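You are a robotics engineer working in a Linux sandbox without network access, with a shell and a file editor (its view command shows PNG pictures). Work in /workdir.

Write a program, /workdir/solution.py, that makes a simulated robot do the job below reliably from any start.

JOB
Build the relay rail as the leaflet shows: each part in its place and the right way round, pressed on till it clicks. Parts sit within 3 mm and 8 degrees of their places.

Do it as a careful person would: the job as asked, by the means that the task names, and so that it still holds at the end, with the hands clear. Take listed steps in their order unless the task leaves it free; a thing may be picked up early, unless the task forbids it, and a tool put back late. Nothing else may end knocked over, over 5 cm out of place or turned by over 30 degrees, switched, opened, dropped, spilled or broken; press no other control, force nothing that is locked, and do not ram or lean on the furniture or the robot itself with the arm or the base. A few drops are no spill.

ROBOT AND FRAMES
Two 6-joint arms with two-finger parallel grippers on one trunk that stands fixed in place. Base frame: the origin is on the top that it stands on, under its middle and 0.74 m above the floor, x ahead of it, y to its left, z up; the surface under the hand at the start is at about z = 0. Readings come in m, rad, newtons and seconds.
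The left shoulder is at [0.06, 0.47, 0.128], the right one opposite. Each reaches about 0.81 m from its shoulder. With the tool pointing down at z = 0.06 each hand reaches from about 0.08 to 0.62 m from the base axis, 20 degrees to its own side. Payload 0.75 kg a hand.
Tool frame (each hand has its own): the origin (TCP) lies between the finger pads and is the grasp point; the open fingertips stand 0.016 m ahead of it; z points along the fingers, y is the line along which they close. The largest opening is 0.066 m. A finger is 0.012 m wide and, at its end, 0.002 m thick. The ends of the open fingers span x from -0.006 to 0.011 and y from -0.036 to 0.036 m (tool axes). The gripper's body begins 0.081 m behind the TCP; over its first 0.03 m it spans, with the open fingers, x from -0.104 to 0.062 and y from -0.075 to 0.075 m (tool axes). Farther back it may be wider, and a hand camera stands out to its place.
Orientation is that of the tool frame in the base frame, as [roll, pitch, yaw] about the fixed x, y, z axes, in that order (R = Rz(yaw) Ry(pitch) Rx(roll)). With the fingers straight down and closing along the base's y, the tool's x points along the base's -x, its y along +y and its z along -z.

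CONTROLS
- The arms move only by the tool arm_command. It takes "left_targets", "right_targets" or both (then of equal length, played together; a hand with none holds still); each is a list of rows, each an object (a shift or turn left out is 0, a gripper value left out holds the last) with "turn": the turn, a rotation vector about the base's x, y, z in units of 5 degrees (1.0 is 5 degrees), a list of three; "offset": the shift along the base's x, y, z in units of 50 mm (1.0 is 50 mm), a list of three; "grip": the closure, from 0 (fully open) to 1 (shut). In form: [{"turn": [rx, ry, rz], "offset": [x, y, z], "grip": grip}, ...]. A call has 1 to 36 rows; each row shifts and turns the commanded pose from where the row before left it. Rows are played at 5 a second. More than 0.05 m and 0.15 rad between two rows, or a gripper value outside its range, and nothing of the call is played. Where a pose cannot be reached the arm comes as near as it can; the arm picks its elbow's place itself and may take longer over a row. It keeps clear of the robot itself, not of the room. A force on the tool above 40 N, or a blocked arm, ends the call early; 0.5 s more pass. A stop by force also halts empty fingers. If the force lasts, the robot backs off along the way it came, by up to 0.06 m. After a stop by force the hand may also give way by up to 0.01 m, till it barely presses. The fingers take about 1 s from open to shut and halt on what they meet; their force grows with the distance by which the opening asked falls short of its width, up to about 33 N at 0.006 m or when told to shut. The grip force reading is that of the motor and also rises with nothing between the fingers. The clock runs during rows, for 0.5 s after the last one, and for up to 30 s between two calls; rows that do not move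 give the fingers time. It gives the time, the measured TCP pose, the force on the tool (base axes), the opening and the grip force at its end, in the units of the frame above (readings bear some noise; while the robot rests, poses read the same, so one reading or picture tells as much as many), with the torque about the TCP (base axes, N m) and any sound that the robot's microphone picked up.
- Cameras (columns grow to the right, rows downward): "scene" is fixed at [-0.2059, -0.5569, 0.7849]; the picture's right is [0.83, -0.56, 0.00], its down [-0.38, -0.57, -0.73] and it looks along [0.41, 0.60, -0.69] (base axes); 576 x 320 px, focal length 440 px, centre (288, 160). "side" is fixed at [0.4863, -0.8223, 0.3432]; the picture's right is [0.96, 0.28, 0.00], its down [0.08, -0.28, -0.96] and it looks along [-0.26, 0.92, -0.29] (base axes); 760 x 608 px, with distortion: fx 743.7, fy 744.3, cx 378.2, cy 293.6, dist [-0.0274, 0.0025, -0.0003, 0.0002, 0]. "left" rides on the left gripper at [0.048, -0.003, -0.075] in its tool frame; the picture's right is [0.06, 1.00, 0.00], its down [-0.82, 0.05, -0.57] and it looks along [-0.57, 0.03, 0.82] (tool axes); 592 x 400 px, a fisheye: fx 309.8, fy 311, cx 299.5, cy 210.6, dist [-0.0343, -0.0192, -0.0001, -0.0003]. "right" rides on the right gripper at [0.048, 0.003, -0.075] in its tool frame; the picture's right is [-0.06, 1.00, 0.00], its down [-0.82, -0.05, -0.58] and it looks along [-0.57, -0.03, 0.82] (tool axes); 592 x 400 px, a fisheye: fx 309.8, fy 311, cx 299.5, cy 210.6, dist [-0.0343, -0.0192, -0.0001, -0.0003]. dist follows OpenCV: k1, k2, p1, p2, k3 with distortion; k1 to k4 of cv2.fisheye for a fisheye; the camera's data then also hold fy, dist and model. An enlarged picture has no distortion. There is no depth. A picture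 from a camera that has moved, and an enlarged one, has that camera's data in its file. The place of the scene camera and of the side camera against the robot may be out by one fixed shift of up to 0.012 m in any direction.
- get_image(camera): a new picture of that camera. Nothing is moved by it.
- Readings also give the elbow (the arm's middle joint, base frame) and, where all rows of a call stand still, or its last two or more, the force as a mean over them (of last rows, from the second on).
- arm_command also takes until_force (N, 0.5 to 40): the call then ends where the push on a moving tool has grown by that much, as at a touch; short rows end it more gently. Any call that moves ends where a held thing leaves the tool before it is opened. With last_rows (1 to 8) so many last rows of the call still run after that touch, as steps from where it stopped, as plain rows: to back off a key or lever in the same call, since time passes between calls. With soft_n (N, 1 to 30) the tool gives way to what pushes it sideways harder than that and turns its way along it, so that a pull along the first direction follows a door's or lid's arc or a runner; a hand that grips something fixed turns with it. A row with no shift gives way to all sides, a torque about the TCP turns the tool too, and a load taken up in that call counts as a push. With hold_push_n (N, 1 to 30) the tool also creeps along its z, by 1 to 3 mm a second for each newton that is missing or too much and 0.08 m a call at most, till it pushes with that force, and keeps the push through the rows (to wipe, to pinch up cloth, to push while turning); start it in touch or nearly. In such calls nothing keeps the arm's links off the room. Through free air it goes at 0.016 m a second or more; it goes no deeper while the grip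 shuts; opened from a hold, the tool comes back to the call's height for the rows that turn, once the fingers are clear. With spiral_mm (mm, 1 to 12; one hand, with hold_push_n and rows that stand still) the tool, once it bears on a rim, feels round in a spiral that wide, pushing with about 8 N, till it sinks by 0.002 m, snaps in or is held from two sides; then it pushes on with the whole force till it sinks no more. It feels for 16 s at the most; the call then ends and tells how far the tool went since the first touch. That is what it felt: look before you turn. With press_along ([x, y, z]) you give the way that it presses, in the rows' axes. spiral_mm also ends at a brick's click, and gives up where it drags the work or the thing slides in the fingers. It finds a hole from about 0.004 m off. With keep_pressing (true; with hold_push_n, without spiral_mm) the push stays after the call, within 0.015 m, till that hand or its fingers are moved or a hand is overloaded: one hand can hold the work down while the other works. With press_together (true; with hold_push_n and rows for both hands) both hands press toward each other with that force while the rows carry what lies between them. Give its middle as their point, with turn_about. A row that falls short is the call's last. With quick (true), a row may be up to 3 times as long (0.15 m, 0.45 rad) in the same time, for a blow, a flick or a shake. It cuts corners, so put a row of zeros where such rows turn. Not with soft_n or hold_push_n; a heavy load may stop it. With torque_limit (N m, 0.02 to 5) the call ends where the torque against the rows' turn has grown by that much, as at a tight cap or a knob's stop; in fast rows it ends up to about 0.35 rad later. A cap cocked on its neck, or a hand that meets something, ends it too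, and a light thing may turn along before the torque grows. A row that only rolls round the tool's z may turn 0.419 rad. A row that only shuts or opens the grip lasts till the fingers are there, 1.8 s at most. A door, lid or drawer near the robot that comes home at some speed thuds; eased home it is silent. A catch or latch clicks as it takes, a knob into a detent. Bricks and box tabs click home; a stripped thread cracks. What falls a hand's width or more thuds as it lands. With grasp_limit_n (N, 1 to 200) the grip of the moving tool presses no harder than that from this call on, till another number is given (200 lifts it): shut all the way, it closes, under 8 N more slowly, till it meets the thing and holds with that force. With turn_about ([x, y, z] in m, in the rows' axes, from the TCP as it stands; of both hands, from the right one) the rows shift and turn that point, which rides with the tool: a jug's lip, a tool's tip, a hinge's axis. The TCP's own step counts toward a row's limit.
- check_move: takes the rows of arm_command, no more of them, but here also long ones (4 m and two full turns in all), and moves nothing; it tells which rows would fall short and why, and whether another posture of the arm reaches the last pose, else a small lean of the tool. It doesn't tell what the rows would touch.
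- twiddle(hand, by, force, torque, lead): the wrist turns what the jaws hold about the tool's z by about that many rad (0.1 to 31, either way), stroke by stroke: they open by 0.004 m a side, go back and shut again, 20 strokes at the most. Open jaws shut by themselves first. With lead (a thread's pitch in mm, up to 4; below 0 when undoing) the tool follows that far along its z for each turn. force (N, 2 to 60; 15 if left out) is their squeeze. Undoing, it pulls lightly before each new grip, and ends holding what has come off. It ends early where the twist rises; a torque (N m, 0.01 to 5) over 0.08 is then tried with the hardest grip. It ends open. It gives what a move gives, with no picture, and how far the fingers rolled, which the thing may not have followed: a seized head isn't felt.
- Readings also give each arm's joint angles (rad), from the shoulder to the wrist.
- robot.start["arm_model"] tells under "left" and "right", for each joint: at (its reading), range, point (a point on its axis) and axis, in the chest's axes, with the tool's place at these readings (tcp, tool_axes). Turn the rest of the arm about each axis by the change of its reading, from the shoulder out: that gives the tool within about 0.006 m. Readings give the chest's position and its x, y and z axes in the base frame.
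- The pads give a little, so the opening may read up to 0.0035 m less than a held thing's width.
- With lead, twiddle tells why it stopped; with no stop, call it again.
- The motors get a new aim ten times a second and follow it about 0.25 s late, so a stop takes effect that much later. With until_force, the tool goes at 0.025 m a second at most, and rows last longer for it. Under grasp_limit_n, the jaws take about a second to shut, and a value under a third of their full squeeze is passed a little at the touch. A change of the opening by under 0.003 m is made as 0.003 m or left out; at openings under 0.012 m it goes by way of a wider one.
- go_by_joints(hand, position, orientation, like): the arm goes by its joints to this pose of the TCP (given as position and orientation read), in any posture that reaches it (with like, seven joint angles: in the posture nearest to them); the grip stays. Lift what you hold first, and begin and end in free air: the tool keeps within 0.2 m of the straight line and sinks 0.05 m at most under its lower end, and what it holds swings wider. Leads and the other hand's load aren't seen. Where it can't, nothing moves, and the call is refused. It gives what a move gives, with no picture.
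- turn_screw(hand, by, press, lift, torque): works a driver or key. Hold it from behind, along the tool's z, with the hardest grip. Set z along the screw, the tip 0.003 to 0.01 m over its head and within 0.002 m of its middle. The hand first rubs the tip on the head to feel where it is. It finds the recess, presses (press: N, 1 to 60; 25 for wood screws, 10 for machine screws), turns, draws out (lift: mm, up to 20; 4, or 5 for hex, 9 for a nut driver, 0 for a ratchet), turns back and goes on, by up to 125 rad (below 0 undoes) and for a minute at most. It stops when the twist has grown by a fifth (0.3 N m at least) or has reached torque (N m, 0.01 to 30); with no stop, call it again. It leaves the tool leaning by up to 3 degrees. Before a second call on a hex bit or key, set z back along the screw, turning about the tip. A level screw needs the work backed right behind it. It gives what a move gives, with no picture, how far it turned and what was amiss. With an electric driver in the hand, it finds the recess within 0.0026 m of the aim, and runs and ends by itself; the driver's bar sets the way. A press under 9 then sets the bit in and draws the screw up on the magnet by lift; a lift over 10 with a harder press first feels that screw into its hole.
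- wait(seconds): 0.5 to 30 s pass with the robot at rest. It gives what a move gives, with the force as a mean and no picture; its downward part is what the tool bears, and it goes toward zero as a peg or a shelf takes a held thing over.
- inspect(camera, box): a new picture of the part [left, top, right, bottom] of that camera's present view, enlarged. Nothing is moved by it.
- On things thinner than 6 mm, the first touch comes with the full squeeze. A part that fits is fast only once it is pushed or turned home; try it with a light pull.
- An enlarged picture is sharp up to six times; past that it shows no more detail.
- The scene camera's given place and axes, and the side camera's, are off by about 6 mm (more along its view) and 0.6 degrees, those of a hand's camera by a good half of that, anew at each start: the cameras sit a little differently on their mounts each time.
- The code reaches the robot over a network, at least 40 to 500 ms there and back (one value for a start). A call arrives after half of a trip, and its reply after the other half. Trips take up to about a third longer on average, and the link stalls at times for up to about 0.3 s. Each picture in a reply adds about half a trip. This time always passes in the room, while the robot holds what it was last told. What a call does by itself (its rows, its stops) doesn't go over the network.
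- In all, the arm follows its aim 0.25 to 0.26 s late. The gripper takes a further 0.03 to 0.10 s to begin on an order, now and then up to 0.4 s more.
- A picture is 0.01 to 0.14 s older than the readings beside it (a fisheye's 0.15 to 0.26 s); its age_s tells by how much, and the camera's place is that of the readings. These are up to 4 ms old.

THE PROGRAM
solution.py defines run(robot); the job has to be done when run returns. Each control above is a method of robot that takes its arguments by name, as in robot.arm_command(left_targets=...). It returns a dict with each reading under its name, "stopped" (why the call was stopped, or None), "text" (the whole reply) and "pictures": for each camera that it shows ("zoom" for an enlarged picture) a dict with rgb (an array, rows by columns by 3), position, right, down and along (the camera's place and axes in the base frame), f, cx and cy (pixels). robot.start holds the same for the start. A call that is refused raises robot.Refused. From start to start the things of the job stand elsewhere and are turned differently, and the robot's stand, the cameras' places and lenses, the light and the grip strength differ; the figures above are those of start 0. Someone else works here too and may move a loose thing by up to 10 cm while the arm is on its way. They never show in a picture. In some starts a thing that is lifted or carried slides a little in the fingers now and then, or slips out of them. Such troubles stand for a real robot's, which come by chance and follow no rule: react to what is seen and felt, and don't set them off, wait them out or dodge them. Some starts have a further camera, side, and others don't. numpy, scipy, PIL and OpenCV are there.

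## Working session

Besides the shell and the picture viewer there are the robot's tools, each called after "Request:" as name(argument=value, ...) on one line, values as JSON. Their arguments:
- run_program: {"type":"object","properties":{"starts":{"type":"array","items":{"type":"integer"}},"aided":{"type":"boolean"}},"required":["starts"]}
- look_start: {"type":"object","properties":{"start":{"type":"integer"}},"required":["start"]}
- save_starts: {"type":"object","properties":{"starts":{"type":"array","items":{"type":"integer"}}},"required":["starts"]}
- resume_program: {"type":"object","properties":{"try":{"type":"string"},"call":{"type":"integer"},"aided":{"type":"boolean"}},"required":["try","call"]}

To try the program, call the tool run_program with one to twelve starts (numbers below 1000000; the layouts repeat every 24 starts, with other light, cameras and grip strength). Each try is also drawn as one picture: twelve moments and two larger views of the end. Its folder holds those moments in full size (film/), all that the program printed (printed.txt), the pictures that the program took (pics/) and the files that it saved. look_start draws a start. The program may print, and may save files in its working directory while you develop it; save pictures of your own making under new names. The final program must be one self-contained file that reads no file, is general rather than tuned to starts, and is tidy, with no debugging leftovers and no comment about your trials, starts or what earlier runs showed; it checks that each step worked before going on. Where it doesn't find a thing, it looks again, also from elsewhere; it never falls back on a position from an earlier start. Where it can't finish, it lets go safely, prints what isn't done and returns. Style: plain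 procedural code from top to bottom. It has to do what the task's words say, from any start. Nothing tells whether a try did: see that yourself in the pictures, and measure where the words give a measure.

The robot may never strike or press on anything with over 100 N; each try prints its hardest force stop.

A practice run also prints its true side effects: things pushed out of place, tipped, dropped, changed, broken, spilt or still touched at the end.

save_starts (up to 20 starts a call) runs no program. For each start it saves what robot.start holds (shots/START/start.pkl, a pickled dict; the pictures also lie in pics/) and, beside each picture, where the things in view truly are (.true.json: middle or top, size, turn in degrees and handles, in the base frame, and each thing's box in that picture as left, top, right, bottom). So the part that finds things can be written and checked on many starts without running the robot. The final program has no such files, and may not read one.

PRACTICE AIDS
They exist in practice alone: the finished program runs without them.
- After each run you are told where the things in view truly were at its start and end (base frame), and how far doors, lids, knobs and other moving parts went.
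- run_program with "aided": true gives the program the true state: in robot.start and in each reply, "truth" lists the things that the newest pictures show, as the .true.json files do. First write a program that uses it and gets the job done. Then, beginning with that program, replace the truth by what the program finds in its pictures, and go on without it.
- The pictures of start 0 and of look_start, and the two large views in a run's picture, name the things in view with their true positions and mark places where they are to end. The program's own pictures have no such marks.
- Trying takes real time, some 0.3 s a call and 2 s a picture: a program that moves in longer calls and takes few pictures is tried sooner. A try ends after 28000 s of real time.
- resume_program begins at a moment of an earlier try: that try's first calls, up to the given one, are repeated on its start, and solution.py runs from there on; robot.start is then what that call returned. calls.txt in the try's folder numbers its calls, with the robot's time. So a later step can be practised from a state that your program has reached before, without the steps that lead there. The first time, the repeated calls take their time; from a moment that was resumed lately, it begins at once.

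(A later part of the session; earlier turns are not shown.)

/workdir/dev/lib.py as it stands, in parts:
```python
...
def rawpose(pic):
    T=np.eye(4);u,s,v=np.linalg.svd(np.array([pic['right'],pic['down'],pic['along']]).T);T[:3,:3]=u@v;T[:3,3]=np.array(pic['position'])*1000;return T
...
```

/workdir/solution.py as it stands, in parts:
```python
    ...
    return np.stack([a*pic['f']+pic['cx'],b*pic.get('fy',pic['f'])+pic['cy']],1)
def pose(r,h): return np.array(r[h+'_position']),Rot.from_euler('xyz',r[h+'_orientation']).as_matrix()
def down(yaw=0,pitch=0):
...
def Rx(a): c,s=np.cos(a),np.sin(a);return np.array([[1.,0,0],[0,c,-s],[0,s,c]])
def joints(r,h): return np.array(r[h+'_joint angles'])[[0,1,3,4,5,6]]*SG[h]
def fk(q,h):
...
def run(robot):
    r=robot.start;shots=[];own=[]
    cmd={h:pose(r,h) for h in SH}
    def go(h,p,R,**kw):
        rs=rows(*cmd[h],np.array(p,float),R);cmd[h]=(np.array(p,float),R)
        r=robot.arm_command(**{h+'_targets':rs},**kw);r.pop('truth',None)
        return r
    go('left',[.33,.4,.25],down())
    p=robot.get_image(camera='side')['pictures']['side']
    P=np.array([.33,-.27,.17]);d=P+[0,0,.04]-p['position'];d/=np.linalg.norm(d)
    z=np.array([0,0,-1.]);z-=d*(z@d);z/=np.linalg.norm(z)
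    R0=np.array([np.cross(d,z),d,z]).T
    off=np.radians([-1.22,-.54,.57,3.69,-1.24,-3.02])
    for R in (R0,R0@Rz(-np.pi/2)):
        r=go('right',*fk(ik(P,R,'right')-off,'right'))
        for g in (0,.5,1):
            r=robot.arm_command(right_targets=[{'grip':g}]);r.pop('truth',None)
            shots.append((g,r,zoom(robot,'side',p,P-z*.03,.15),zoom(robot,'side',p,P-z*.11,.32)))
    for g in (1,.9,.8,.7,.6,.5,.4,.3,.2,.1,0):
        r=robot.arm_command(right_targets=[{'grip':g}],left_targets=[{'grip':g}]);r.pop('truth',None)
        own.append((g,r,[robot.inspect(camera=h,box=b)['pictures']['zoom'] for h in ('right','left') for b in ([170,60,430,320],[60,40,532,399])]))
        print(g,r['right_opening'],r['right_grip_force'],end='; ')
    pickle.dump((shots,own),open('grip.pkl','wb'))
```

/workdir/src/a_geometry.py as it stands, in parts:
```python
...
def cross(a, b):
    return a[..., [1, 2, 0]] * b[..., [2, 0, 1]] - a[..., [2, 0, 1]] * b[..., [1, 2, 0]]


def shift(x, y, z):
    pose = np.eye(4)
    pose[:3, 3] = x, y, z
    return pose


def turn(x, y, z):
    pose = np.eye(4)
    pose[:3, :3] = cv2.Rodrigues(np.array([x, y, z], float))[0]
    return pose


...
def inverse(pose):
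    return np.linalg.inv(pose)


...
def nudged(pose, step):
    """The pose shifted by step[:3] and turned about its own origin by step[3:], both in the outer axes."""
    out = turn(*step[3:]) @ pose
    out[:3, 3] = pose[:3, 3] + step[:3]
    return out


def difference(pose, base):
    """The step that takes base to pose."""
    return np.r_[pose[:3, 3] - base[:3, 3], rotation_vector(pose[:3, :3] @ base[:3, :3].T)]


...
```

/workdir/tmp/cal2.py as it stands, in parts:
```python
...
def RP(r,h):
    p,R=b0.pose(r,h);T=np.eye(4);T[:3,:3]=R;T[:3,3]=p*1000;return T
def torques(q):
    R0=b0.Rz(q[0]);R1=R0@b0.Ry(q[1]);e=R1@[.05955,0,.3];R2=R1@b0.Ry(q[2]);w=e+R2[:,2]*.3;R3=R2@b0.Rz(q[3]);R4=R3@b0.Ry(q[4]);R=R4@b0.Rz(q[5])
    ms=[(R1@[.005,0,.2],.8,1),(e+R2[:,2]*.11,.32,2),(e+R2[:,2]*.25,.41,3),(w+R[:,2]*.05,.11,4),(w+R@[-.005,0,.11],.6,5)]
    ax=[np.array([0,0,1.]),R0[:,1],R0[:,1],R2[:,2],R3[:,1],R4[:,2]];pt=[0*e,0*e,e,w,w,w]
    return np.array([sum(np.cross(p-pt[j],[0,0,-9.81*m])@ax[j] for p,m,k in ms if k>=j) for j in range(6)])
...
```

```bash
cd /workdir && cat > src/d_arm.py <<'E'


# ---------------------------------------------------------------- arms

UPPER_ARM, FOREARM, HAND = np.array([59.55, 0, 300]), 300.0, 199.75
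LOWEST = np.array([-2.9, -1.2, 0.45, -2.6, 0.25, -2.93])
HIGHEST = np.array([2.9, 1.12, 2.85, 2.6, 2.08, 2.93])
SIGNS = {"left": np.array([-1, 1, 1, -1, 1, -1.0]), "right": np.ones(6)}


def spins(axis, angles):
    """Rotation matrices about one of the coordinate axes."""
    out = np.zeros(np.shape(angles) + (3, 3))
    i, j = (axis + 1) % 3, (axis + 2) % 3
    out[..., axis, axis] = 1
    out[..., i, i] = out[..., j, j] = np.cos(angles)
    out[..., j, i], out[..., i, j] = np.sin(angles), -np.sin(angles)
    return out


def links(joints):
    """The elbow, the wrist, the tool's pose and the joints' axes, as seen from the shoulder."""
    frame, frames, axes = np.eye(3), [], []
    for number, axis in enumerate((2, 1, 1, 2, 1, 2)):
        frame = frame @ spins(axis, joints[..., number])
        frames.append(frame)
        axes.append(frame[..., axis])
    elbow = frames[1] @ UPPER_ARM
    wrist = elbow + FOREARM * axes[3]
    tool = np.tile(np.eye(4), joints.shape[:-1] + (1, 1))
    tool[..., :3, :3], tool[..., :3, 3] = frame, wrist + HAND * axes[5]
    return elbow, wrist, tool, np.stack(axes, -2)


def jacobian(joints):
    elbow, wrist, tool, axes = links(joints)
    pivots = np.array([0 * elbow, 0 * elbow, elbow, wrist, wrist, wrist])
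    return np.vstack([cross(axes, tool[:3, 3] - pivots).T, axes.T])


def shoulder_joints(wrist):
    """The first three joints that bring the wrist to a place."""
    upper, lean = np.linalg.norm(UPPER_ARM), np.arctan2(UPPER_ARM[0], UPPER_ARM[2])
    bend = np.arccos(np.clip((dot(wrist, wrist) - upper ** 2 - FOREARM ** 2) / (2 * upper * FOREARM), -1, 1))
    slant = np.arctan2(np.hypot(wrist[..., 0], wrist[..., 1]), wrist[..., 2])
    lift = slant - np.arctan2(FOREARM * np.sin(bend), upper + FOREARM * np.cos(bend)) - lean
    return np.stack([np.arctan2(wrist[..., 1], wrist[..., 0]), lift, bend + lean], -1)


def tool_at(arm, joints):
    """Where the tool truly is at these joint readings."""
    return arm["shoulder"] @ links(joints + arm["offsets"])[2]


def joints_for(arm, tools):
    """The joint readings that truly bring the tool to these poses."""
    tools = inverse(arm["shoulder"]) @ tools
    first = shoulder_joints(tools[..., :3, 3] - HAND * tools[..., :3, 2])
    forearm = spins(2, first[..., 0]) @ spins(1, first[..., 1] + first[..., 2])
    hand = np.swapaxes(forearm, -1, -2) @ tools[..., :3, :3]
    last = [np.arctan2(hand[..., 1, 2], hand[..., 0, 2]), np.arccos(np.clip(hand[..., 2, 2], -1, 1)),
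            np.arctan2(hand[..., 2, 1], -hand[..., 2, 0])]
    return np.concatenate([first, np.stack(last, -1)], -1) - arm["offsets"]


def within_reach(joints):
    return ((joints > LOWEST) & (joints < HIGHEST)).all(-1)


def take_readings(arm, reply):
    """Notes a reply's readings; the pose is read more finely than the joints, so it sharpens them."""
    name = arm["name"]
    roll, pitch, yaw = reply[name + "_orientation"]
    read = shift(*(np.array(reply[name + "_position"]) * 1000 - arm["origin"]))
    read[:3, :3] = spins(2, yaw) @ spins(1, pitch) @ spins(0, roll)
    joints = np.array(reply[name + "_joint angles"])[[0, 1, 3, 4, 5, 6]] * SIGNS[name]
    weights = np.repeat([1 / 0.1, 1 / 0.0005], 3)
    rows = np.vstack([jacobian(joints) * weights[:, None], np.eye(6) / 0.0005])
    misses = np.r_[difference(read, links(joints)[2]) * weights, np.zeros(6)]
    arm["joints"] = joints + np.linalg.lstsq(rows, misses, rcond=None)[0]
    arm["opening"] = reply[name + "_opening"] * 1000
E
cat > dev/build.py <<'E'
"""build.py [extra.py] : concatenates src/*.py (+ an experiment file) into solution.py"""
import glob,sys
s=''.join(open(f).read() for f in sorted(glob.glob('/workdir/src/*.py')))
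for f in sys.argv[1:]: s+='\n\n'+open(f).read()
open('/workdir/solution.py','w').write(s)
compile(s,'solution.py','exec')
print(len(s.splitlines()),'lines')
E
cat > tmp/x_ctl.py <<'E'
import pickle
def run(robot):
    arms=[]
    for h in ('left','right'):
        a={'name':h,'origin':np.array([60,470 if h=='left' else -470,128.]),'offsets':np.zeros(6)};a['shoulder']=shift(*a['origin'])
        take_readings(a,robot.start);arms.append(a)
    log=[]
    for a in arms:
        y=300 if a['name']=='left' else -300
        T=shift(330,y,260)@turn(0,np.pi,0)
        r=robot.go_by_joints(hand=a['name'],position=(T[:3,3]/1000).tolist(),orientation=[np.pi,0,np.pi])
        a['q']=joints_for(a,T);a['aim']=links(a['q'])[2];a['home']=T;take_readings(a,r)
        print(r['time_s'],(a['joints']-a['q'])*1000)
    def send(paths,tag):
        kw={}
        for a,p in zip(arms,paths):
            rows=[]
            for T in links(np.array(p))[2]:
                d=difference(T,a['aim']);a['aim']=T;rows.append({'offset':(d[:3]/50).tolist(),'turn':(d[3:]/DEG/5).tolist()})
            kw[a['name']+'_targets']=rows;a['q']=p[-1]
        r=robot.arm_command(**kw)
        if r['stopped']: print(r['stopped'])
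        for a,p in zip(arms,paths):
            take_readings(a,r);h=a['name']
            log.append((h,tag,np.array(p),a['joints'].copy(),np.r_[r[h+'_ft_force'],r[h+'_wrist_torque']],r['time_s']))
    rng=np.random.default_rng(1)
    for k in range(16):
        tg=[]
        for a in arms:
            while True:
                T=nudged(a['home'],rng.uniform(-1,1,6)*[70,110,70,.6,.6,1.2]);T[1,3]*=.85;q=joints_for(a,T)
                if within_reach(q) and q[1]>-.15 and q[4]>.4: break
            tg.append(q)
        n=int(max(np.abs(q-a['q']).sum()/.12+2 for a,q in zip(arms,tg)));n=min(n,36)
        s=np.linspace(0,1,n+1)[1:,None]
        send([a['q']+(q-a['q'])*s for a,q in zip(arms,tg)],'big')
        send([[a['q']]*3 for a in arms],'still')
        if k%4==0:
            sg=rng.choice([-1,1],6)
            for d in [1]*7+[-1]*10:
                send([[a['q']+sg*d*.005]*3 for a in arms],'stair')
    pickle.dump(log,open('ctl.pkl','wb'))
E
python dev/build.py tmp/x_ctl.py
```

```text
523 lines
```

Request:
run_program(starts=[0,1], aided=true)

```text
start 0: the program ran to its end; ended at 192 s after 102 calls; force stops 0; side effects: none; picture: runs/010_start0/film.png
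truly, at the start (base frame, m): end stop middle [0.198, 0.301, 0.021], turned -95.0 degrees; earth terminal middle [0.082, 0.091, 0.008], turned -105.0 degrees; neutral terminal middle [0.334, 0.183, 0.008], turned -103.0 degrees; line terminal middle [0.217, 0.193, 0.008], turned -110.0 degrees; line terminal middle [0.107, 0.254, 0.008], turned 138.0 degrees; fuse terminal middle [0.39, 0.286, 0.009], turned -159.0 degrees; rail power supply middle [0.109, -0.095, 0.018], turned -85.0 degrees; rail socket middle [0.309, -0.258, 0.016], turned 179.0 degrees; rail socket middle [0.217, -0.243, 0.016], turned 105.0 degrees; rail socket middle [0.36, -0.354, 0.01], turned -90.0 degrees; end stop middle [0.38, 0.389, 0.021], turned -69.0 degrees; terminal bridge middle [0.189, -0.017, 0.005], turned -104.0 degrees; fuse carrier middle [0.311, 0.047, 0.016], turned 91.0 degrees; lamp module middle [0.363, 0.048, 0.005], turned 107.0 degrees; lamp module middle [0.243, 0.055, 0.013], turned -36.0 degrees; lamp module middle [0.278, -0.06, 0.014], turned 1.0 degrees
truly, at the end (base frame, m): end stop middle [0.198, 0.301, 0.021], turned -95.0 degrees; earth terminal middle [0.082, 0.091, 0.008], turned -105.0 degrees; neutral terminal middle [0.334, 0.183, 0.008], turned -103.0 degrees; line terminal middle [0.217, 0.193, 0.008], turned -110.0 degrees; line terminal middle [0.107, 0.254, 0.008], turned 138.0 degrees; fuse terminal middle [0.39, 0.286, 0.009], turned -159.0 degrees; rail power supply middle [0.109, -0.095, 0.018], turned -85.0 degrees; rail socket middle [0.309, -0.258, 0.016], turned 179.0 degrees; rail socket middle [0.217, -0.243, 0.016], turned 105.0 degrees; rail socket middle [0.36, -0.354, 0.01], turned -90.0 degrees; end stop middle [0.38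, 0.389, 0.021], turned -69.0 degrees; terminal bridge middle [0.189, -0.017, 0.005], turned -104.0 degrees; fuse carrier middle [0.311, 0.047, 0.016], turned 91.0 degrees; lamp module middle [0.363, 0.048, 0.005], turned 107.0 degrees; lamp module middle [0.243, 0.055, 0.013], turned -36.0 degrees; lamp module middle [0.278, -0.06, 0.014], turned 1.0 degrees
1.2 [-4.88654944 21.69159216 -1.35496526  1.57990012 -2.29695116 -7.67993981]
2.7 [ 4.87486217 23.78990449 -0.98499044 -1.35470142  5.51326824  3.53274704]

start 1: the program ran to its end; ended at 186 s after 102 calls; force stops 0; side effects: none; picture: runs/010_start1/film.png
truly, at the start (base frame, m): end stop middle [0.352, 0.197, 0.021], turned -85.0 degrees; earth terminal middle [0.464, 0.346, 0.008], turned 5.0 degrees; neutral terminal middle [0.101, 0.32, 0.008], turned -36.0 degrees; line terminal middle [0.145, 0.21, 0.008], turned 146.0 degrees; line terminal middle [0.346, 0.407, 0.008], turned -80.0 degrees; fuse terminal middle [0.227, 0.408, 0.009], turned 67.0 degrees; rail power supply middle [0.167, -0.104, 0.018], turned -159.0 degrees; rail socket middle [0.28, -0.243, 0.016], turned 78.0 degrees; rail socket middle [0.152, -0.271, 0.016], turned 124.0 degrees; rail socket middle [0.365, -0.337, 0.01], turned -74.0 degrees; end stop middle [0.247, 0.293, 0.021], turned -67.0 degrees; terminal bridge middle [0.338, 0.316, 0.005], turned 51.0 degrees; fuse carrier middle [0.479, 0.272, 0.008], turned -149.0 degrees; lamp module middle [0.117, 0.059, 0.005], turned 37.0 degrees; lamp module middle [0.311, -0.109, 0.013], turned 99.0 degrees; lamp module middle [0.361, 0.057, 0.005], turned 138.0 degrees
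truly, at the end (base frame, m): end stop middle [0.352, 0.197, 0.021], turned -85.0 degrees; earth terminal middle [0.464, 0.346, 0.008], turned 5.0 degrees; neutral terminal middle [0.101, 0.32, 0.008], turned -36.0 degrees; line terminal middle [0.145, 0.21, 0.008], turned 146.0 degrees; line terminal middle [0.346, 0.407, 0.008], turned -80.0 degrees; fuse terminal middle [0.227, 0.408, 0.009], turned 67.0 degrees; rail power supply middle [0.167, -0.104, 0.018], turned -159.0 degrees; rail socket middle [0.28, -0.243, 0.016], turned 78.0 degrees; rail socket middle [0.152, -0.271, 0.016], turned 124.0 degrees; rail socket middle [0.365, -0.337, 0.01], turned -74.0 degrees; end stop middle [0.247, 0.293, 0.021], turned -67.0 degrees; terminal bridge middle [0.338, 0.316, 0.005], turned 51.0 degrees; fuse carrier middle [0.479, 0.272, 0.008], turned -149.0 degrees; lamp module middle [0.117, 0.059, 0.005], turned 37.0 degrees; lamp module middle [0.311, -0.109, 0.013], turned 99.0 degrees; lamp module middle [0.361, 0.057, 0.005], turned 138.0 degrees
0.9 [-1.5748185  21.23442319  1.75788914 -0.92645911 -6.49198688 -0.03784266]
2.6 [ 2.90247045 22.89463166 -1.32189805  1.4509039   3.33148708  3.78356633]
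```

```bash
cd /workdir && cat > tmp/ctl2.py <<'E'
import sys;sys.path.insert(0,"/workdir/tmp")
from cal2 import *
np.set_printoptions(precision=1)
for st in (0,1):
  L=pickle.load(open(f'runs/010_start{st}/ctl.pkl','rb'))
  for h in ('left','right'):
    log=[l for l in L if l[0]==h]
    E=np.array([l[3]-l[2][-1] for l in log])*1000
    TQ=np.array([(jacobian(l[3])/[[1000]*1,[1000],[1000],[1],[1],[1]]).T@l[4] for l in log]);G=np.array([torques(l[3]) for l in log])
    if st==0 and h=='left':
        for l,e,t in list(zip(log,E,TQ))[:28]: print(l[1],e,np.sign(l[2][-1]-l[2][0]),t.round(2),l[5])
    print(st,h)
    for j in range(6):
        A=np.c_[np.ones(len(E)),E[:,j]/1000,G[:,j]];c=np.linalg.lstsq(A,TQ[:,j],rcond=None)[0]
        I=[i for i,l in enumerate(log) if l[1]=='big'];V=np.array([log[i][2][-1]-log[i][2][0] for i in I])
        B=np.c_[np.ones(len(I)),G[I,j],np.clip(V[:,j]/.02,-1,1)];e=E[np.array(I)+1,j];d=np.linalg.lstsq(B,e,rcond=None)[0]
        print('  ',j,'torque: c %.2f K %.1f g %.2f res %.2f'%(*c,(TQ[:,j]-A@c).std()),' err: const,grav,fric',d,'res %.1f'%(e-B@d).std())
E
python tmp/ctl2.py
```

```text
big [ 4.5 16.2 -2.7 -5.7  5.7  7.8] [-1.  1.  1.  1. -1. -1.] [-0.2  0.  -1.9  0.4 -0.9  0. ] 7.4
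still [ 3.4 15.9 -0.3 -3.7  4.3  4.3] [0. 0. 0. 0. 0. 0.] [-0.6 -0.1 -2.3  0.4 -1.1 -0. ] 8.6
stair [-0.7 14.8  5.6 -1.9 -2.3  1.5] [0. 0. 0. 0. 0. 0.] [-0.9  0.6 -1.9  0.3 -1.6  0. ] 9.8
stair [-1.1 18.1  1.5 -0.8  2.9  5.5] [0. 0. 0. 0. 0. 0.] [-0.7  0.2 -2.   0.4 -1.2  0. ] 11.0
stair [-5.6 14.1  2.8  1.7  5.2  1.1] [0. 0. 0. 0. 0. 0.] [-1.   0.5 -2.6  0.4 -1.7 -0. ] 12.3
stair [-2.2 18.1  3.6 -0.3  5.2  3.2] [0. 0. 0. 0. 0. 0.] [-0.8  0.8 -1.4  0.1 -1.2 -0. ] 13.5
stair [-5.8 20.6  0.6  0.6  4.3 -1.5] [0. 0. 0. 0. 0. 0.] [-0.9  0.3 -2.6  0.4 -1.5  0. ] 14.7
stair [-7.1 16.6  5.5  2.2  1.4 -4.7] [0. 0. 0. 0. 0. 0.] [-1.3  0.4 -2.4  0.2 -1.5 -0. ] 15.9
stair [-1.5 16.6  7.1  1.  -2.2  1. ] [0. 0. 0. 0. 0. 0.] [-1.   0.4 -2.4  0.4 -1.4 -0. ] 17.1
stair [ 3.8 11.1 12.1 -4.8 -7.6  8.9] [0. 0. 0. 0. 0. 0.] [-0.   0.6  0.3  0.  -0.4 -0. ] 18.4
stair [ 6.8  6.2 14.1 -6.6 -4.   5.5] [0. 0. 0. 0. 0. 0.] [ 0.8  0.3  2.3 -0.5  0.9  0. ] 19.6
stair [ 5.4  1.7 15.5 -8.8 -3.4  5.5] [0. 0. 0. 0. 0. 0.] [ 0.8  0.5  2.5 -0.6  1.   0. ] 20.9
stair [  3.    0.6  16.7 -10.5  -6.2   3.9] [0. 0. 0. 0. 0. 0.] [ 0.7  0.4  2.6 -0.6  1.   0. ] 22.1
stair [ 3.7  2.2 14.3 -8.2 -3.9  5.2] [0. 0. 0. 0. 0. 0.] [ 0.8  0.2  1.9 -0.4  0.8  0. ] 23.4
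stair [  5.4  -2.5  19.2 -10.7  -9.    5.2] [0. 0. 0. 0. 0. 0.] [ 1.   0.2  2.4 -0.4  1.1 -0. ] 24.6
stair [ 1.5  0.6 17.9 -4.  -9.3  1.2] [0. 0. 0. 0. 0. 0.] [ 0.9 -0.   2.2 -0.4  1.1  0. ] 25.9
stair [ 2.5  1.5 16.5 -6.8 -4.9  5.9] [0. 0. 0. 0. 0. 0.] [ 0.8  0.3  2.2 -0.5  0.9 -0. ] 27.1
stair [ 3.5  0.5 16.4 -8.7 -8.   5.8] [0. 0. 0. 0. 0. 0.] [ 1.   0.3  2.4 -0.5  1.  -0. ] 28.5
stair [ 5.4  6.6 12.4 -9.1 -3.7 -0.1] [0. 0. 0. 0. 0. 0.] [ 0.9  0.3  2.4 -0.5  0.9 -0. ] 29.7
big [ 5.3 -2.6 27.3  0.3 -9.   1.8] [-1.  1. -1. -1.  1. -1.] [ 0.6  0.5  2.6 -0.2  1.4  0. ] 33.4
still [ 5.8 -2.1 25.8 -0.1 -8.1  1.3] [0. 0. 0. 0. 0. 0.] [1.1 0.4 2.5 0.  1.4 0. ] 34.6
big [-8.1 22.8 -3.3  9.6  4.2 -7.8] [ 1. -1.  1. -1. -1.  1.] [ 0.3  0.2 -2.5 -0.2 -1.7  0. ] 40.6
still [-7.9 22.3 -3.1  8.8  3.1 -7.6] [0. 0. 0. 0. 0. 0.] [ 0.5  0.1 -2.4 -0.1 -1.6 -0. ] 41.9
big [  5.4   2.    0.9 -10.6  -5.2   8.4] [-1.  1.  1.  1.  1. -1.] [-0.1 -0.9 -0.9  0.2 -0.2  0. ] 47.9
still [ 4.5  2.1  3.9 -6.6 -4.3  4.6] [0. 0. 0. 0. 0. 0.] [-0.1 -0.5 -1.   0.2 -0.2  0. ] 49.1
big [ 5.5  3.  14.9 -6.6  3.1  0.4] [-1.  1. -1.  1. -1.  1.] [ 0.9 -0.   2.  -0.5  1.6 -0. ] 53.6
still [ 5.   3.1 15.  -5.8  2.2  0.3] [0. 0. 0. 0. 0. 0.] [ 0.9 -0.2  1.6 -0.3  1.4  0. ] 54.8
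stair [ 0.3  7.8 20.2 -1.3 -4.3  2.6] [0. 0. 0. 0. 0. 0.] [ 0.2  0.8  1.6 -0.5  0.2 -0. ] 56.0
0 left
   0 torque: c -0.07 K 58.8 g 0.00 res 0.51  err: const,grav,fric [ 1.3  0.  -4.2] res 2.2
   1 torque: c -0.22 K 33.4 g 0.04 res 0.53  err: const,grav,fric [ 10.2   0.6 -10.5] res 2.6
   2 torque: c 7.55 K 227.9 g -2.88 res 0.95  err: const,grav,fric [-15.    7.   -7.1] res 3.7
   3 torque: c -0.06 K 36.1 g -0.29 res 0.29  err: const,grav,fric [ 1.4 15.9 -2.1] res 1.5
   4 torque: c -0.39 K -63.6 g -2.47 res 1.16  err: const,grav,fric [-1.3 -2.8 -4.4] res 2.2
   5 torque: c 0.00 K 0.4 g 0.40 res 0.03  err: const,grav,fric [  1.7 197.8  -3.3] res 3.0
0 right
   0 torque: c 0.15 K -70.5 g 0.00 res 0.62  err: const,grav,fric [ 1.4  0.  -2.3] res 2.1
   1 torque: c 0.11 K 17.8 g -0.01 res 0.63  err: const,grav,fric [ -1.8   3.5 -11. ] res 3.1
   2 torque: c 10.52 K 249.4 g -3.66 res 1.41  err: const,grav,fric [-24.8   9.2  -6.1] res 3.6
   3 torque: c 0.00 K 26.9 g -0.12 res 0.35  err: const,grav,fric [-0.3 10.3 -2.4] res 2.1
   4 torque: c -0.27 K -38.3 g -1.35 res 1.58  err: const,grav,fric [-0.6  1.7 -3.8] res 2.6
   5 torque: c 0.00 K 2.6 g 1.36 res 0.03  err: const,grav,fric [  0.6 210.8  -1.9] res 2.6
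1 left
   0 torque: c -0.05 K 63.2 g 0.00 res 0.59  err: const,grav,fric [ 1.9  0.  -2.8] res 2.5
   1 torque: c -0.60 K 18.4 g 0.17 res 0.77  err: const,grav,fric [ 1.3  2.7 -8.9] res 2.1
   2 torque: c 6.93 K 289.0 g -2.73 res 1.06  err: const,grav,fric [-46.9  16.3  -7.9] res 2.1
   3 torque: c -0.03 K 24.9 g -0.08 res 0.38  err: const,grav,fric [-0.4 16.3 -1.3] res 2.2
   4 torque: c -0.20 K -99.3 g -2.22 res 1.35  err: const,grav,fric [ 0.6  1.9 -2.3] res 3.4
   5 torque: c -0.01 K 1.5 g 0.57 res 0.03  err: const,grav,fric [ 2.9 76.1 -1.1] res 2.7
1 right
   0 torque: c 0.00 K -89.8 g 0.00 res 0.60  err: const,grav,fric [ 0.1  0.  -2.8] res 2.0
   1 torque: c 0.13 K 17.3 g -0.02 res 0.64  err: const,grav,fric [  8.    1.2 -10.1] res 3.4
   2 torque: c 8.90 K 257.9 g -3.25 res 1.42  err: const,grav,fric [30.3 -6.8 -5.1] res 3.6
   3 torque: c -0.01 K 32.5 g -0.16 res 0.34  err: const,grav,fric [-0.3 14.1 -1.6] res 1.7
   4 torque: c -0.22 K -12.8 g -1.77 res 1.56  err: const,grav,fric [-0.7  9.1 -2.4] res 3.0
   5 torque: c 0.00 K 1.9 g 1.08 res 0.03  err: const,grav,fric [  0.9 140.9  -2.7] res 2.9
```

```bash
cd /workdir && cat > tmp/ctl3.py <<'E'
import sys;sys.path.insert(0,"/workdir/tmp")
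from cal2 import *
np.set_printoptions(precision=1)
L=pickle.load(open(f'runs/010_start1/ctl.pkl','rb'))
log=[l for l in L if l[0]=='right']
for l in log[25:46]+log[50:70]:
    T=links(l[3])[2];A=links(l[2][-1])[2]
    print(l[1][:3],difference(T,A)*[1,1,1,1e3,1e3,1e3],(l[3]-l[2][-1])*1e3,l[4][:3])
E
python tmp/ctl3.py; head -c 900 runs/010_start1/calls.txt
```

```text
big [ -2.4  -0.4  -4.7 -19.2  12.3  -2.3] [ 5.9  4.1 13.6 -5.1  1.5  8.9] [-8.2 -6.4 -3.8]
sti [ -1.5  -0.8  -4.6 -15.8  13.8  -3.5] [ 1.9  5.1 12.2 -2.4  1.8  6.3] [-8.7 -6.8 -4.4]
sta [  0.2  -0.8  -7.6 -13.7  18.5  -9.8] [-3.4  9.5 17.3  1.8 -5.2  5.8] [-5.2 -4.4 -4.7]
sta [  1.3  -0.4  -7.2 -16.   18.1  -4.3] [-2.6 15.3  7.8 -1.3  0.5  1.9] [-6.  -3.9 -5.3]
sta [  2.3  -0.1  -9.7 -16.   24.  -10.7] [-5.9 19.9 11.2  3.1 -3.4  4.7] [-2.8 -2.2 -5.1]
sta [  2.2   0.7 -11.5 -23.3  24.7  -4.1] [-1.  25.  10.6 -2.9 -2.4  2.5] [-0.4 -0.3 -5.9]
sta [  2.5   1.  -13.2 -26.5  31.9  -4.5] [-1.8 30.1 11.3 -0.7 -0.5  2.7] [ 1.4  0.6 -5.2]
sta [  2.7   1.5 -13.2 -26.5  30.4  -8.7] [-1.6 30.2 10.5 -0.  -2.   7.2] [ 1.4  1.5 -4.3]
sta [  2.7   1.8 -12.8 -26.2  30.2  -6.5] [-0.6 30.8  8.4 -0.  -0.5  6.2] [ 2.5  0.6 -4.4]
sta [  1.8   2.8  -9.9 -18.   18.    4.3] [ 4.6 23.9  5.  -3.6 -3.5 -1. ] [10.7  7.2  5.7]
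sta [  1.5   1.5  -7.1 -18.7  12.    5.8] [ 4.7 19.2  0.5 -8.1  1.7 -1.9] [5.1 4.6 3.1]
sta [  1.8   1.1  -6.5 -10.    9.4   3.1] [ 1.  14.5  4.2 -3.7 -4.5 -3.8] [7.  5.5 4.3]
sta [ 0.9  0.8 -3.9 -8.1  3.9  7.6] [ 3.3  9.4  1.  -6.  -1.2 -5.7] [3.2 2.9 4.3]
sta [ 0.8  0.3 -1.7 -3.9  3.5  3.9] [ 0.6  6.5 -2.4 -2.1  1.9 -3.4] [-1.3 -0.7  2.1]
sta [ 1.2  0.5 -1.8 -6.5  5.2  4.8] [ 0.9  9.9 -6.4 -3.   5.4 -3.1] [-0.5 -0.5  3. ]
sta [ 0.8  0.8 -2.3 -6.6  5.7  5.2] [ 2.   9.7 -4.2 -2.8  3.7 -2.8] [1.6 1.7 4.2]
sta [ 0.9 -0.2 -1.2 -4.7  5.   2.4] [-0.8  6.7 -3.9 -1.6  4.8 -2.4] [0.7 0.5 4.1]
sta [ 1.   0.9 -1.8 -7.   2.9  5.5] [ 2.9  9.8 -7.2 -4.6  4.4 -1.9] [1.9 1.1 5.2]
sta [-0.2  1.  -1.1 -4.4  3.4  3.4] [ 3.3  5.4 -2.9 -1.3  2.8  0.7] [0.8 1.8 4.1]
big [  1.5   2.  -10.  -21.6  21.8  -3.8] [-0.5 26.7 -0.8  1.8  5.4  2.2] [7.5 8.6 5.7]
sti [  1.6   2.  -10.  -20.2  20.8  -3.7] [-0.7 25.9  0.   2.1  3.7  2.4] [7.9 9.  4.7]
big [ -0.2  -0.1  -6.3 -12.2  13.8   1.7] [ 2.2  8.3  6.9 -5.8  1.8  1.2] [-7.3 -3.8 -4.4]
sti [ -0.3  -0.   -6.2 -11.3  14.2   1.8] [ 2.1  8.3  7.  -4.8  1.9  1.2] [-7.3 -3.7 -4.7]
sta [ 0.9  1.1 -6.5 -8.2 15.5  0.7] [ 2.2 12.8  3.2 -1.6  0.3  1.9] [3.4 0.5 3.5]
sta [ 1.9  1.5 -8.7 -7.1 20.7 -1.9] [ 1.1 17.6  5.   1.1 -2.4  2. ] [7.7 3.6 3.2]
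sta [  1.4   2.7  -9.9 -14.6  23.3   3.6] [ 6.6 22.9 -0.5 -4.7  2.4  4.8] [3.2 1.1 0.4]
sta [  2.6   3.  -12.5 -13.5  28.3   1.6] [ 5.1 28.   2.3 -2.1 -1.1  3.3] [11.8  4.5  2.9]
sta [  2.2   2.1 -12.5 -11.7  33.    1. ] [ 2.4 27.2  4.6  1.2  1.8  3. ] [7.7 3.5 1.8]
sta [  0.9   2.3 -12.5 -13.4  26.8   6. ] [ 5.5 22.3  9.6 -2.6 -1.3 -1.8] [13.3  4.7  5.1]
sta [  1.1   2.7 -12.1 -11.4  31.4   4.5] [ 4.9 24.9  6.1  0.7  1.7  1.8] [11.8  5.7  5. ]
sta [  2.3   0.6 -12.3 -14.5  22.6  -1.4] [ 1.6 19.9 11.4 -5.4 -5.5 -0.7] [ 5.1  0.7 -1.1]
sta [  1.   -1.4 -11.8 -17.8  23.5  -0.1] [-1.1 14.9 15.5 -7.7 -0.7 -2.4] [-3.8 -1.7 -4.2]
sta [  0.4  -1.5 -11.7 -19.   19.6  -2.5] [  0.4   9.9  21.  -10.4  -5.7  -1.5] [-3.8 -1.9 -4. ]
sta [  0.4  -2.2  -7.9 -11.6  13.7  -3.1] [-3.   4.9 16.9 -5.6 -3.7 -3. ] [-8.4 -2.9 -4.5]
sta [ -0.   -2.2  -7.8 -14.4  11.5  -1.5] [-1.5  3.5 17.5 -8.9 -3.6 -3.4] [-9.3 -3.7 -5.7]
sta [ -0.2  -2.7  -8.  -17.7   9.7   0.1] [ -0.8   2.7  17.7 -12.5  -2.6  -4.4] [-9.4 -4.4 -5.4]
sta [  0.5  -2.7  -7.6 -13.    8.9  -6.3] [-3.1  1.  20.5 -8.7 -8.  -2.8] [-4.8 -2.2 -2. ]
sta [  0.2  -2.8  -7.4 -15.2   7.   -4. ] [ -2.    0.1  20.  -11.5  -6.7  -3.7] [-9.4 -4.1 -4.8]
sta [-0.6 -1.6 -6.9 -8.7  8.9 -2.2] [-1.3 -0.3 21.4 -4.6 -7.9 -5.3] [-4.7 -3.2 -2.5]
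sta [ -0.2  -2.9  -8.1 -12.9   7.   -0.7] [-2.7 -0.5 24.  -9.1 -7.9 -9.4] [-9.8 -4.4 -5.6]
big [-0.5 -0.8 -6.2 -9.5 12.2  0.3] [-1.3  4.1 16.7  3.  -5.5  0.9] [ -9.7 -10.   -5.4]
1 0.9 s go_by_joints
2 2.6 s go_by_joints
3 6.9 s arm_command
4 8.1 s arm_command
5 9.3 s arm_command
6 10.5 s arm_command
7 11.7 s arm_command
8 12.8 s arm_command
9 14.0 s arm_command
10 15.2 s arm_command
11 16.4 s arm_command
12 17.5 s arm_command
13 18.7 s arm_command
14 19.9 s arm_command
15 21.1 s arm_command
16 22.2 s arm_command
17 23.4 s arm_command
18 24.6 s arm_command
19 25.8 s arm_command
20 27.0 s arm_command
21 28.1 s arm_command
22 31.7 s arm_command
23 32.9 s arm_command
24 39.0 s arm_command
25 40.3 s arm_command
26 46.3 s arm_command
27 47.5 s arm_command
28 52.0 s arm_command
29 53.2 s arm_command
30 54.4 s arm_command
31 55.6 s arm_command
32 56.8 s arm_command
33 57.9 s arm_command
34 59.1 s arm_command
35 60.3 s arm_command
36 61.5 s arm_command
37 62.6 s arm_command
38 63.8 s arm_command
39 65.0 s arm_command
40 66.2 s arm_command
41 67.3 s arm_command
42 68.5 s 
```

```bash
cd /workdir && cat > tmp/ctl3.py <<'E'
import sys;sys.path.insert(0,"/workdir/tmp")
from cal2 import *
np.set_printoptions(precision=2)
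X=[];Y=[]
for st in (0,1):
 L=pickle.load(open(f'runs/010_start{st}/ctl.pkl','rb'))
 for h in ('left','right'):
  log=[l for l in L if l[0]==h and l[1]=='stair'];o=np.array([60,470 if h=='left' else -470,128.])
  def six(q):
    T=links(q)[2];return np.r_[T[:3,3]+o,Rot.from_matrix(T[:3,:3]).as_euler('xyz')*1e3]
  A=np.array([six(l[2][-1]) for l in log]).reshape(-1,17,6);M=np.array([six(l[3]) for l in log]).reshape(-1,17,6)
  X.append(A[:,10:]);Y.append((M-A)[:,10:])
X=np.vstack(X);Y=np.vstack(Y);Y=(Y+3141.6)%6283.2-3141.6
d=lambda a:np.diff(a,axis=1)-np.diff(a,axis=1).mean(1,keepdims=True)
print(d(Y).reshape(-1,6).std(0)/1.414)
print(np.corrcoef(d(Y).reshape(-1,6).T))
for j in range(6):
    best=[]
    for q in ([.5,1,2] if j<3 else [5,10,8.7266,17.453,4.363]):
        e=np.round(X[...,j]/q)*q-X[...,j];best.append((q,np.corrcoef(d(e).ravel(),d(Y[...,j]).ravel())[0,1].round(2)))
    print(j,best)
E
python tmp/ctl3.py
```

```text
[0.39 0.38 0.42 2.32 2.56 2.19]
[[ 1.    0.05 -0.1   0.12 -0.04  0.16]
 [ 0.05  1.   -0.04  0.1  -0.13  0.26]
 [-0.1  -0.04  1.   -0.08  0.12 -0.14]
 [ 0.12  0.1  -0.08  1.   -0.18  0.06]
 [-0.04 -0.13  0.12 -0.18  1.   -0.01]
 [ 0.16  0.26 -0.14  0.06 -0.01  1.  ]]
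0 [(0.5, np.float64(-0.01)), (1, np.float64(0.15)), (2, np.float64(0.11))]
1 [(0.5, np.float64(-0.05)), (1, np.float64(0.05)), (2, np.float64(0.04))]
2 [(0.5, np.float64(-0.07)), (1, np.float64(0.04)), (2, np.float64(-0.01))]
3 [(5, np.float64(-0.04)), (10, np.float64(0.3)), (8.7266, np.float64(-0.36)), (17.453, np.float64(-0.11)), (4.363, np.float64(-0.01))]
4 [(5, np.float64(-0.11)), (10, np.float64(0.0)), (8.7266, np.float64(-0.04)), (17.453, np.float64(-0.18)), (4.363, np.float64(0.0))]
5 [(5, np.float64(0.12)), (10, np.float64(-0.01)), (8.7266, np.float64(-0.15)), (17.453, np.float64(0.09)), (4.363, np.float64(0.18))]
```

```bash
cd /workdir && python - <<'E'
s=open('tmp/x_ctl.py').read()
s=s[:s.index("    rng=np.random")]+'''
    def cart(n,d,w,tag,still=2,**kw):
        rows=[{'offset':(np.array(d)/50/n).tolist(),'turn':(np.array(w)/DEG/5/n).tolist()}]*n+[{}]*still
        r=robot.arm_command(right_targets=rows,**kw);a=arms[1];a['aim']=nudged(a['aim'],np.r_[d,w]);take_readings(a,r)
        log.append((tag,difference(links(a['joints'])[2],a['aim'])*[1,1,1,1e3,1e3,1e3],r['time_s'],r['stopped']))
    s=1
    for tag,n,w,m,kw in (('1',1,0,4,{}),('1w',1,.01,4,{}),('8',8,0,4,{}),('30',30,0,3,{}),('1s',1,0,1,{}),('1ss',1,0,.3,{}),('uf',1,0,4,{'until_force':35}),('nostill',1,0,4,{'still':0})):
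        cart(3,s*np.array([15,-15,15]),s*np.array([w,w,w])*3,'pre')
        for k in range(12): cart(n,s*np.array([m,-m,m]),s*np.array([w,w,w]),tag,**kw)
        s=-s
    pickle.dump(log,open('ctl.pkl','wb'))
'''
open('tmp/x_ctl2.py','w').write(s)
E
python dev/build.py tmp/x_ctl2.py
```

```text
517 lines
```

Request:
run_program(starts=[1], aided=true)

```text
start 1: the program ran to its end; ended at 211 s after 106 calls; force stops 0; side effects: none; picture: runs/011_start1/film.png
truly, at the start (base frame, m): end stop middle [0.352, 0.197, 0.021], turned -85.0 degrees; earth terminal middle [0.464, 0.346, 0.008], turned 5.0 degrees; neutral terminal middle [0.101, 0.32, 0.008], turned -36.0 degrees; line terminal middle [0.145, 0.21, 0.008], turned 146.0 degrees; line terminal middle [0.346, 0.407, 0.008], turned -80.0 degrees; fuse terminal middle [0.227, 0.408, 0.009], turned 67.0 degrees; rail power supply middle [0.167, -0.104, 0.018], turned -159.0 degrees; rail socket middle [0.28, -0.243, 0.016], turned 78.0 degrees; rail socket middle [0.152, -0.271, 0.016], turned 124.0 degrees; rail socket middle [0.365, -0.337, 0.01], turned -74.0 degrees; end stop middle [0.247, 0.293, 0.021], turned -67.0 degrees; terminal bridge middle [0.338, 0.316, 0.005], turned 51.0 degrees; fuse carrier middle [0.479, 0.272, 0.008], turned -149.0 degrees; lamp module middle [0.117, 0.059, 0.005], turned 37.0 degrees; lamp module middle [0.311, -0.109, 0.013], turned 99.0 degrees; lamp module middle [0.361, 0.057, 0.005], turned 138.0 degrees
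truly, at the end (base frame, m): end stop middle [0.352, 0.197, 0.021], turned -85.0 degrees; earth terminal middle [0.464, 0.346, 0.008], turned 5.0 degrees; neutral terminal middle [0.101, 0.32, 0.008], turned -36.0 degrees; line terminal middle [0.145, 0.21, 0.008], turned 146.0 degrees; line terminal middle [0.346, 0.407, 0.008], turned -80.0 degrees; fuse terminal middle [0.227, 0.408, 0.009], turned 67.0 degrees; rail power supply middle [0.167, -0.104, 0.018], turned -159.0 degrees; rail socket middle [0.28, -0.243, 0.016], turned 78.0 degrees; rail socket middle [0.152, -0.271, 0.016], turned 124.0 degrees; rail socket middle [0.365, -0.337, 0.01], turned -74.0 degrees; end stop middle [0.247, 0.293, 0.021], turned -67.0 degrees; terminal bridge middle [0.338, 0.316, 0.005], turned 51.0 degrees; fuse carrier middle [0.479, 0.272, 0.008], turned -149.0 degrees; lamp module middle [0.117, 0.059, 0.005], turned 37.0 degrees; lamp module middle [0.311, -0.109, 0.013], turned 99.0 degrees; lamp module middle [0.361, 0.057, 0.005], turned 138.0 degrees
0.9 [-1.5748185  21.23442319  1.75788914 -0.92645911 -6.49198688 -0.03784266]
2.6 [ 2.90247045 22.89463166 -1.32189805  1.4509039   3.33148708  3.78356633]
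```

```bash
cd /workdir && python -c "
import pickle,numpy as np
np.set_printoptions(precision=2,suppress=True,linewidth=170)
L=pickle.load(open('runs/011_start1/ctl.pkl','rb'))
for tag in ('1','1w','8','30','1s','1ss','uf','nostill'):
    E=np.array([l[1] for l in L if l[0]==tag]);t=[l[2] for l in L if l[0]==tag]
    print(tag,np.diff(E,axis=0).std(0)/1.414,np.diff(t).mean().round(1),E[:,0],[l[3] for l in L if l[0]==tag and l[3]])
"
```

```text
1 [0.39 0.3  0.44 0.29 0.59 0.57] 1.2 [-1.48 -1.23 -2.01 -2.21 -2.19 -1.82 -0.95 -1.49 -0.75 -1.72 -1.62 -1.57] []
1w [0.3  0.4  0.35 2.28 2.72 1.16] 1.2 [3.11 3.25 2.89 2.91 2.22 2.55 2.24 1.65 1.01 0.54 0.6  1.26] []
8 [0.35 0.47 0.35 0.56 0.61 0.22] 2.6 [-2.26 -1.62 -1.89 -2.27 -1.79 -2.12 -1.8  -1.34 -1.12 -1.29 -2.01 -1.02] []
30 [0.29 0.35 0.18 0.49 0.65 0.29] 7.0 [2.2  3.08 2.25 2.11 2.02 2.07 2.5  2.06 1.93 2.01 1.96 2.02] []
1s [0.22 0.35 0.34 0.39 0.72 0.49] 1.2 [-2.02 -2.15 -1.97 -2.34 -1.61 -1.59 -1.64 -1.45 -1.45 -1.96 -2.15 -2.  ] []
1ss [0.17 0.29 0.31 0.1  0.2  0.09] 1.2 [1.37 1.32 1.62 1.57 1.87 2.17 1.87 2.17 2.01 2.31 2.09 2.39] []
uf [0.4  0.29 0.33 0.51 0.55 1.  ] 1.3 [-1.74 -0.5  -0.74 -1.32 -0.64 -1.09 -0.78 -1.24 -1.37 -1.24 -0.39 -0.22] []
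nostill [0.27 0.33 0.33 0.36 0.5  0.54] 0.8 [3.15 2.74 3.   2.56 2.44 2.31 2.43 1.99 1.4  2.16 1.71 1.62] []
```

```bash
cd /workdir
cat > tmp/ctl3.py <<'E'
import sys;sys.path.insert(0,"/workdir/tmp")
from cal2 import *
np.set_printoptions(precision=2)
def lever(q):
    e,w,T,ax=links(q);piv=np.array([0*e,0*e,e,w,w,w]);g=np.array([0,0,-1.])
    return np.array([dot(cross(p-piv,g),ax)*(np.arange(6)<=k) for p,k in ((e,1),(w,2),(T[:3,3],5))]).T/1000
logs=[]
for st in (0,1):
 L=pickle.load(open(f'runs/010_start{st}/ctl.pkl','rb'))
 for h in ('left','right'): logs.append([l for l in L if l[0]==h])
LV=[[lever(l[3]) for l in log] for log in logs]
def sim(j,x,which):
    r=[]
    for k in which:
        log=logs[k];q=log[0][2][0][j]
        for l,lv in zip(log,LV[k]):
            c=l[2][-1][j]+(lv[:,j]@x[1:4])/1e3;q=np.clip(q,c-x[0]/1e3,c+x[0]/1e3)
            if l[1]!='big': r.append((l[3][j]-q)*1e3);q=l[3][j]
    return np.array(r)
for j in range(6):
    s=least_squares(lambda x:np.r_[sim(j,x,range(4)),x[1:]*.05],[5,0,0,0]);print(j,s.x,s.fun.std().round(2))
    for w in ([0],[1],[2],[3],range(4)):
        f=lambda x:sim(j,[x[0],.5*x[1],x[1],.5*x[1]],w)
        s=least_squares(f,[5,0]);print('    ',s.x,s.fun.std().round(1),end='')
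    print()
E
python tmp/ctl3.py
```

```text
Traceback (most recent call last):
  File "/workdir/tmp/ctl3.py", line 21, in <module>
    s=least_squares(lambda x:np.r_[sim(j,x,range(4)),x[1:]*.05],[5,0,0,0]);print(j,s.x,s.fun.std().round(2))
  File "/workdir/tmp/ctl3.py", line 21, in <lambda>
    s=least_squares(lambda x:np.r_[sim(j,x,range(4)),x[1:]*.05],[5,0,0,0]);print(j,s.x,s.fun.std().round(2))
                                   ~~~^^^^^^^^^^^^^^
  File "/workdir/tmp/ctl3.py", line 17, in sim
    c=l[2][-1][j]+(lv[:,j]@x[1:4])/1e3;q=np.clip(q,c-x[0]/1e3,c+x[0]/1e3)
                   ~~~~~~~^~~~~~~
ValueError: matmul: Input operand 1 has a mismatch in its core dimension 0, with gufunc signature (n?,k),(k,m?)->(n?,m?) (size 3 is different from 6)
```

```bash
cd /workdir && sed -i 's/lv\[:,j\]/lv[j]/' tmp/ctl3.py && python tmp/ctl3.py 2>&1 | tail -14
```

```text
0 [3.18 0.   0.   0.  ] 2.35
     [3.97 0.  ] 2.7     [3.11 0.  ] 2.1     [3.11 0.  ] 2.4     [2.79 0.  ] 1.9     [3.18 0.  ] 2.4
1 [10.34 17.44 28.17  4.7 ] 2.57
     [10.15 21.36] 2.9     [11.17 23.68] 2.3     [ 9.46 22.96] 2.1     [10.43 22.91] 2.6     [10.29 22.76] 2.6
2 [ 7.23 -0.    5.49 23.34] 3.2
     [ 7.02 21.05] 3.0     [ 7.19 17.49] 3.6     [ 8.05 17.83] 2.2     [ 6.47 18.88] 3.6     [ 7.13 18.82] 3.2
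3 [ 2.79  0.    0.   41.41] 2.43
     [ 3.34 73.13] 2.2     [ 2.81 78.79] 2.4     [ 2.64 90.37] 2.6     [ 2.45 87.7 ] 2.2     [ 2.79 82.91] 2.4
4 [ 3.6   0.    0.   14.34] 2.9
     [ 4.4  46.93] 2.6     [ 4.29 35.65] 2.9     [ 2.79 22.52] 2.7     [2.96 5.72] 2.8     [ 3.6  28.86] 2.9
5 [3.15 0.   0.   0.  ] 3.31
     [3.28 0.  ] 3.5     [3.11 0.  ] 3.0     [2.78 0.  ] 3.1     [3.41 0.  ] 2.6     [3.15 0.  ] 3.3
```

```bash
cd /workdir && python - <<'E'
import sys;sys.path.insert(0,"/workdir/tmp")
from cal2 import *
p,t,log,sh=pickle.load(open('runs/008_start7/cal.pkl','rb'))
print({k:(v.tolist() if hasattr(v,'tolist') else v) for k,v in sh[2][3].items() if k!='rgb'})
print({k:(v.tolist() if hasattr(v,'tolist') else v) for k,v in sh[2][2].items() if k!='rgb'})
for h in ('left','right'):
    a={'name':h,'origin':np.array([60,470 if h=='left' else -470,128.]),'offsets':np.zeros(6)};a['shoulder']=shift(*a['origin']);M=[]
    for hh,r,pic,z in sh:
        if hh==h: take_readings(a,r);M.append(inverse(tool_at(a,a['joints']))@rawpose(z))
    D=np.array([difference(m,M[0]) for m in M]);print(h,D.std(0)*[1,1,1,1e3,1e3,1e3],M[0][:3,3])
E
```

```text
{'position': [0.2141, 0.2566, 0.2651], 'right': [0.5109, 0.7142, -0.4784], 'down': [0.7094, -0.0361, 0.7038], 'along': [0.4855, -0.6989, -0.5252], 'f': 724.1, 'cx': 294.2, 'cy': 647.4, 'age_s': 0.166}
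{'position': [0.2141, 0.2566, 0.2651], 'right': [0.5109, 0.7142, -0.4784], 'down': [0.7094, -0.0361, 0.7038], 'along': [0.4855, -0.6989, -0.5252], 'f': 309.8, 'cx': 299.5, 'cy': 210.6, 'fy': 311.0, 'dist': [-0.0343, -0.0192, -0.0001, -0.0003], 'model': 'fisheye', 'age_s': 0.183}
left [0.14 0.16 0.15 1.52 1.1  0.56] [ 47.42  -2.28 -73.83]
right [0.15 0.16 0.16 1.51 1.13 0.61] [ 48.06   3.7  -75.96]
```

```bash
cd /workdir && python - <<'E'
import sys;sys.path.insert(0,"/workdir/tmp")
from cal2 import *
p,t,log,sh=pickle.load(open('runs/008_start7/cal.pkl','rb'))
for h in ('left','right'):
    a={'name':h,'origin':np.array([60,470 if h=='left' else -470,128.]),'offsets':np.zeros(6)};a['shoulder']=shift(*a['origin'])
    S=[s for s in sh if s[0]==h]
    M=[inverse(tool_at(a,b0.joints(r,h)))@rawpose(z) for _,r,_,z in S]
    M=nudged(M[0],np.mean([difference(m,M[0]) for m in M],0))
    T=[rawpose(z)@inverse(M) for _,r,_,z in S]
    np.set_printoptions(precision=4);print(M[:3]);np.set_printoptions(precision=2)
    print('joint',np.std([joints_for(a,t)-b0.joints(s[1],h) for t,s in zip(T,S)],0)*1e3)
    D=np.array([difference(RP(s[1],h),t) for t,s in zip(T,S)]);print('pose',D.mean(0)*[1,1,1,1e3,1e3,1e3],D.std(0)*[1,1,1,1e3,1e3,1e3])
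    D=[]
    for st in range(24):
        s=pickle.load(open(f'shots/{st}/start.pkl','rb'));D.append(difference(inverse(tool_at(a,b0.joints(s,h)))@rawpose(s['pictures'][h]),M))
    print(np.std(D,0)*[1,1,1,1e3,1e3,1e3])
    D=[]
    for st in range(24):
        s=pickle.load(open(f'shots/{st}/start.pkl','rb'));D.append(difference(inverse(tool_at(a,np.array(s['arm_model'][h]['at'])[[0,1,3,4,5,6]]*SIGNS[h]))@rawpose(s['pictures'][h]),M))
    print(np.mean(D,0)*[1,1,1,1e3,1e3,1e3],np.std(D,0)*[1,1,1,1e3,1e3,1e3])
E
```

```text
[[  0.0611  -0.8162  -0.5745  47.5543]
 [  0.9981   0.0502   0.0349  -2.2962]
 [  0.0003  -0.5756   0.8178 -73.9684]]
joint [0.75 1.53 3.17 0.87 1.88 0.92]
pose [ 0.01 -0.18  0.13 -1.85  0.04  0.98] [0.17 0.16 0.15 0.81 0.65 0.68]
[0.23 0.18 0.29 1.37 0.98 1.17]
[ 0.05  0.1   0.03 -0.11 -0.23  0.27] [0.11 0.1  0.11 0.9  0.76 0.77]
[[ -0.0602  -0.8163  -0.5745  48.1038]
 [  0.9982  -0.0493  -0.0345   3.9598]
 [ -0.0002  -0.5756   0.8177 -76.023 ]]
joint [0.57 0.87 1.32 0.92 1.09 0.9 ]
pose [ 0.04 -0.21  0.07 -1.9  -0.45 -0.71] [0.18 0.16 0.14 0.65 0.8  0.69]
[0.3  0.2  0.34 1.06 0.9  1.09]
[-0.06 -0.02  0.11  0.3  -0.19  0.24] [0.11 0.12 0.16 0.93 0.74 0.78]
```

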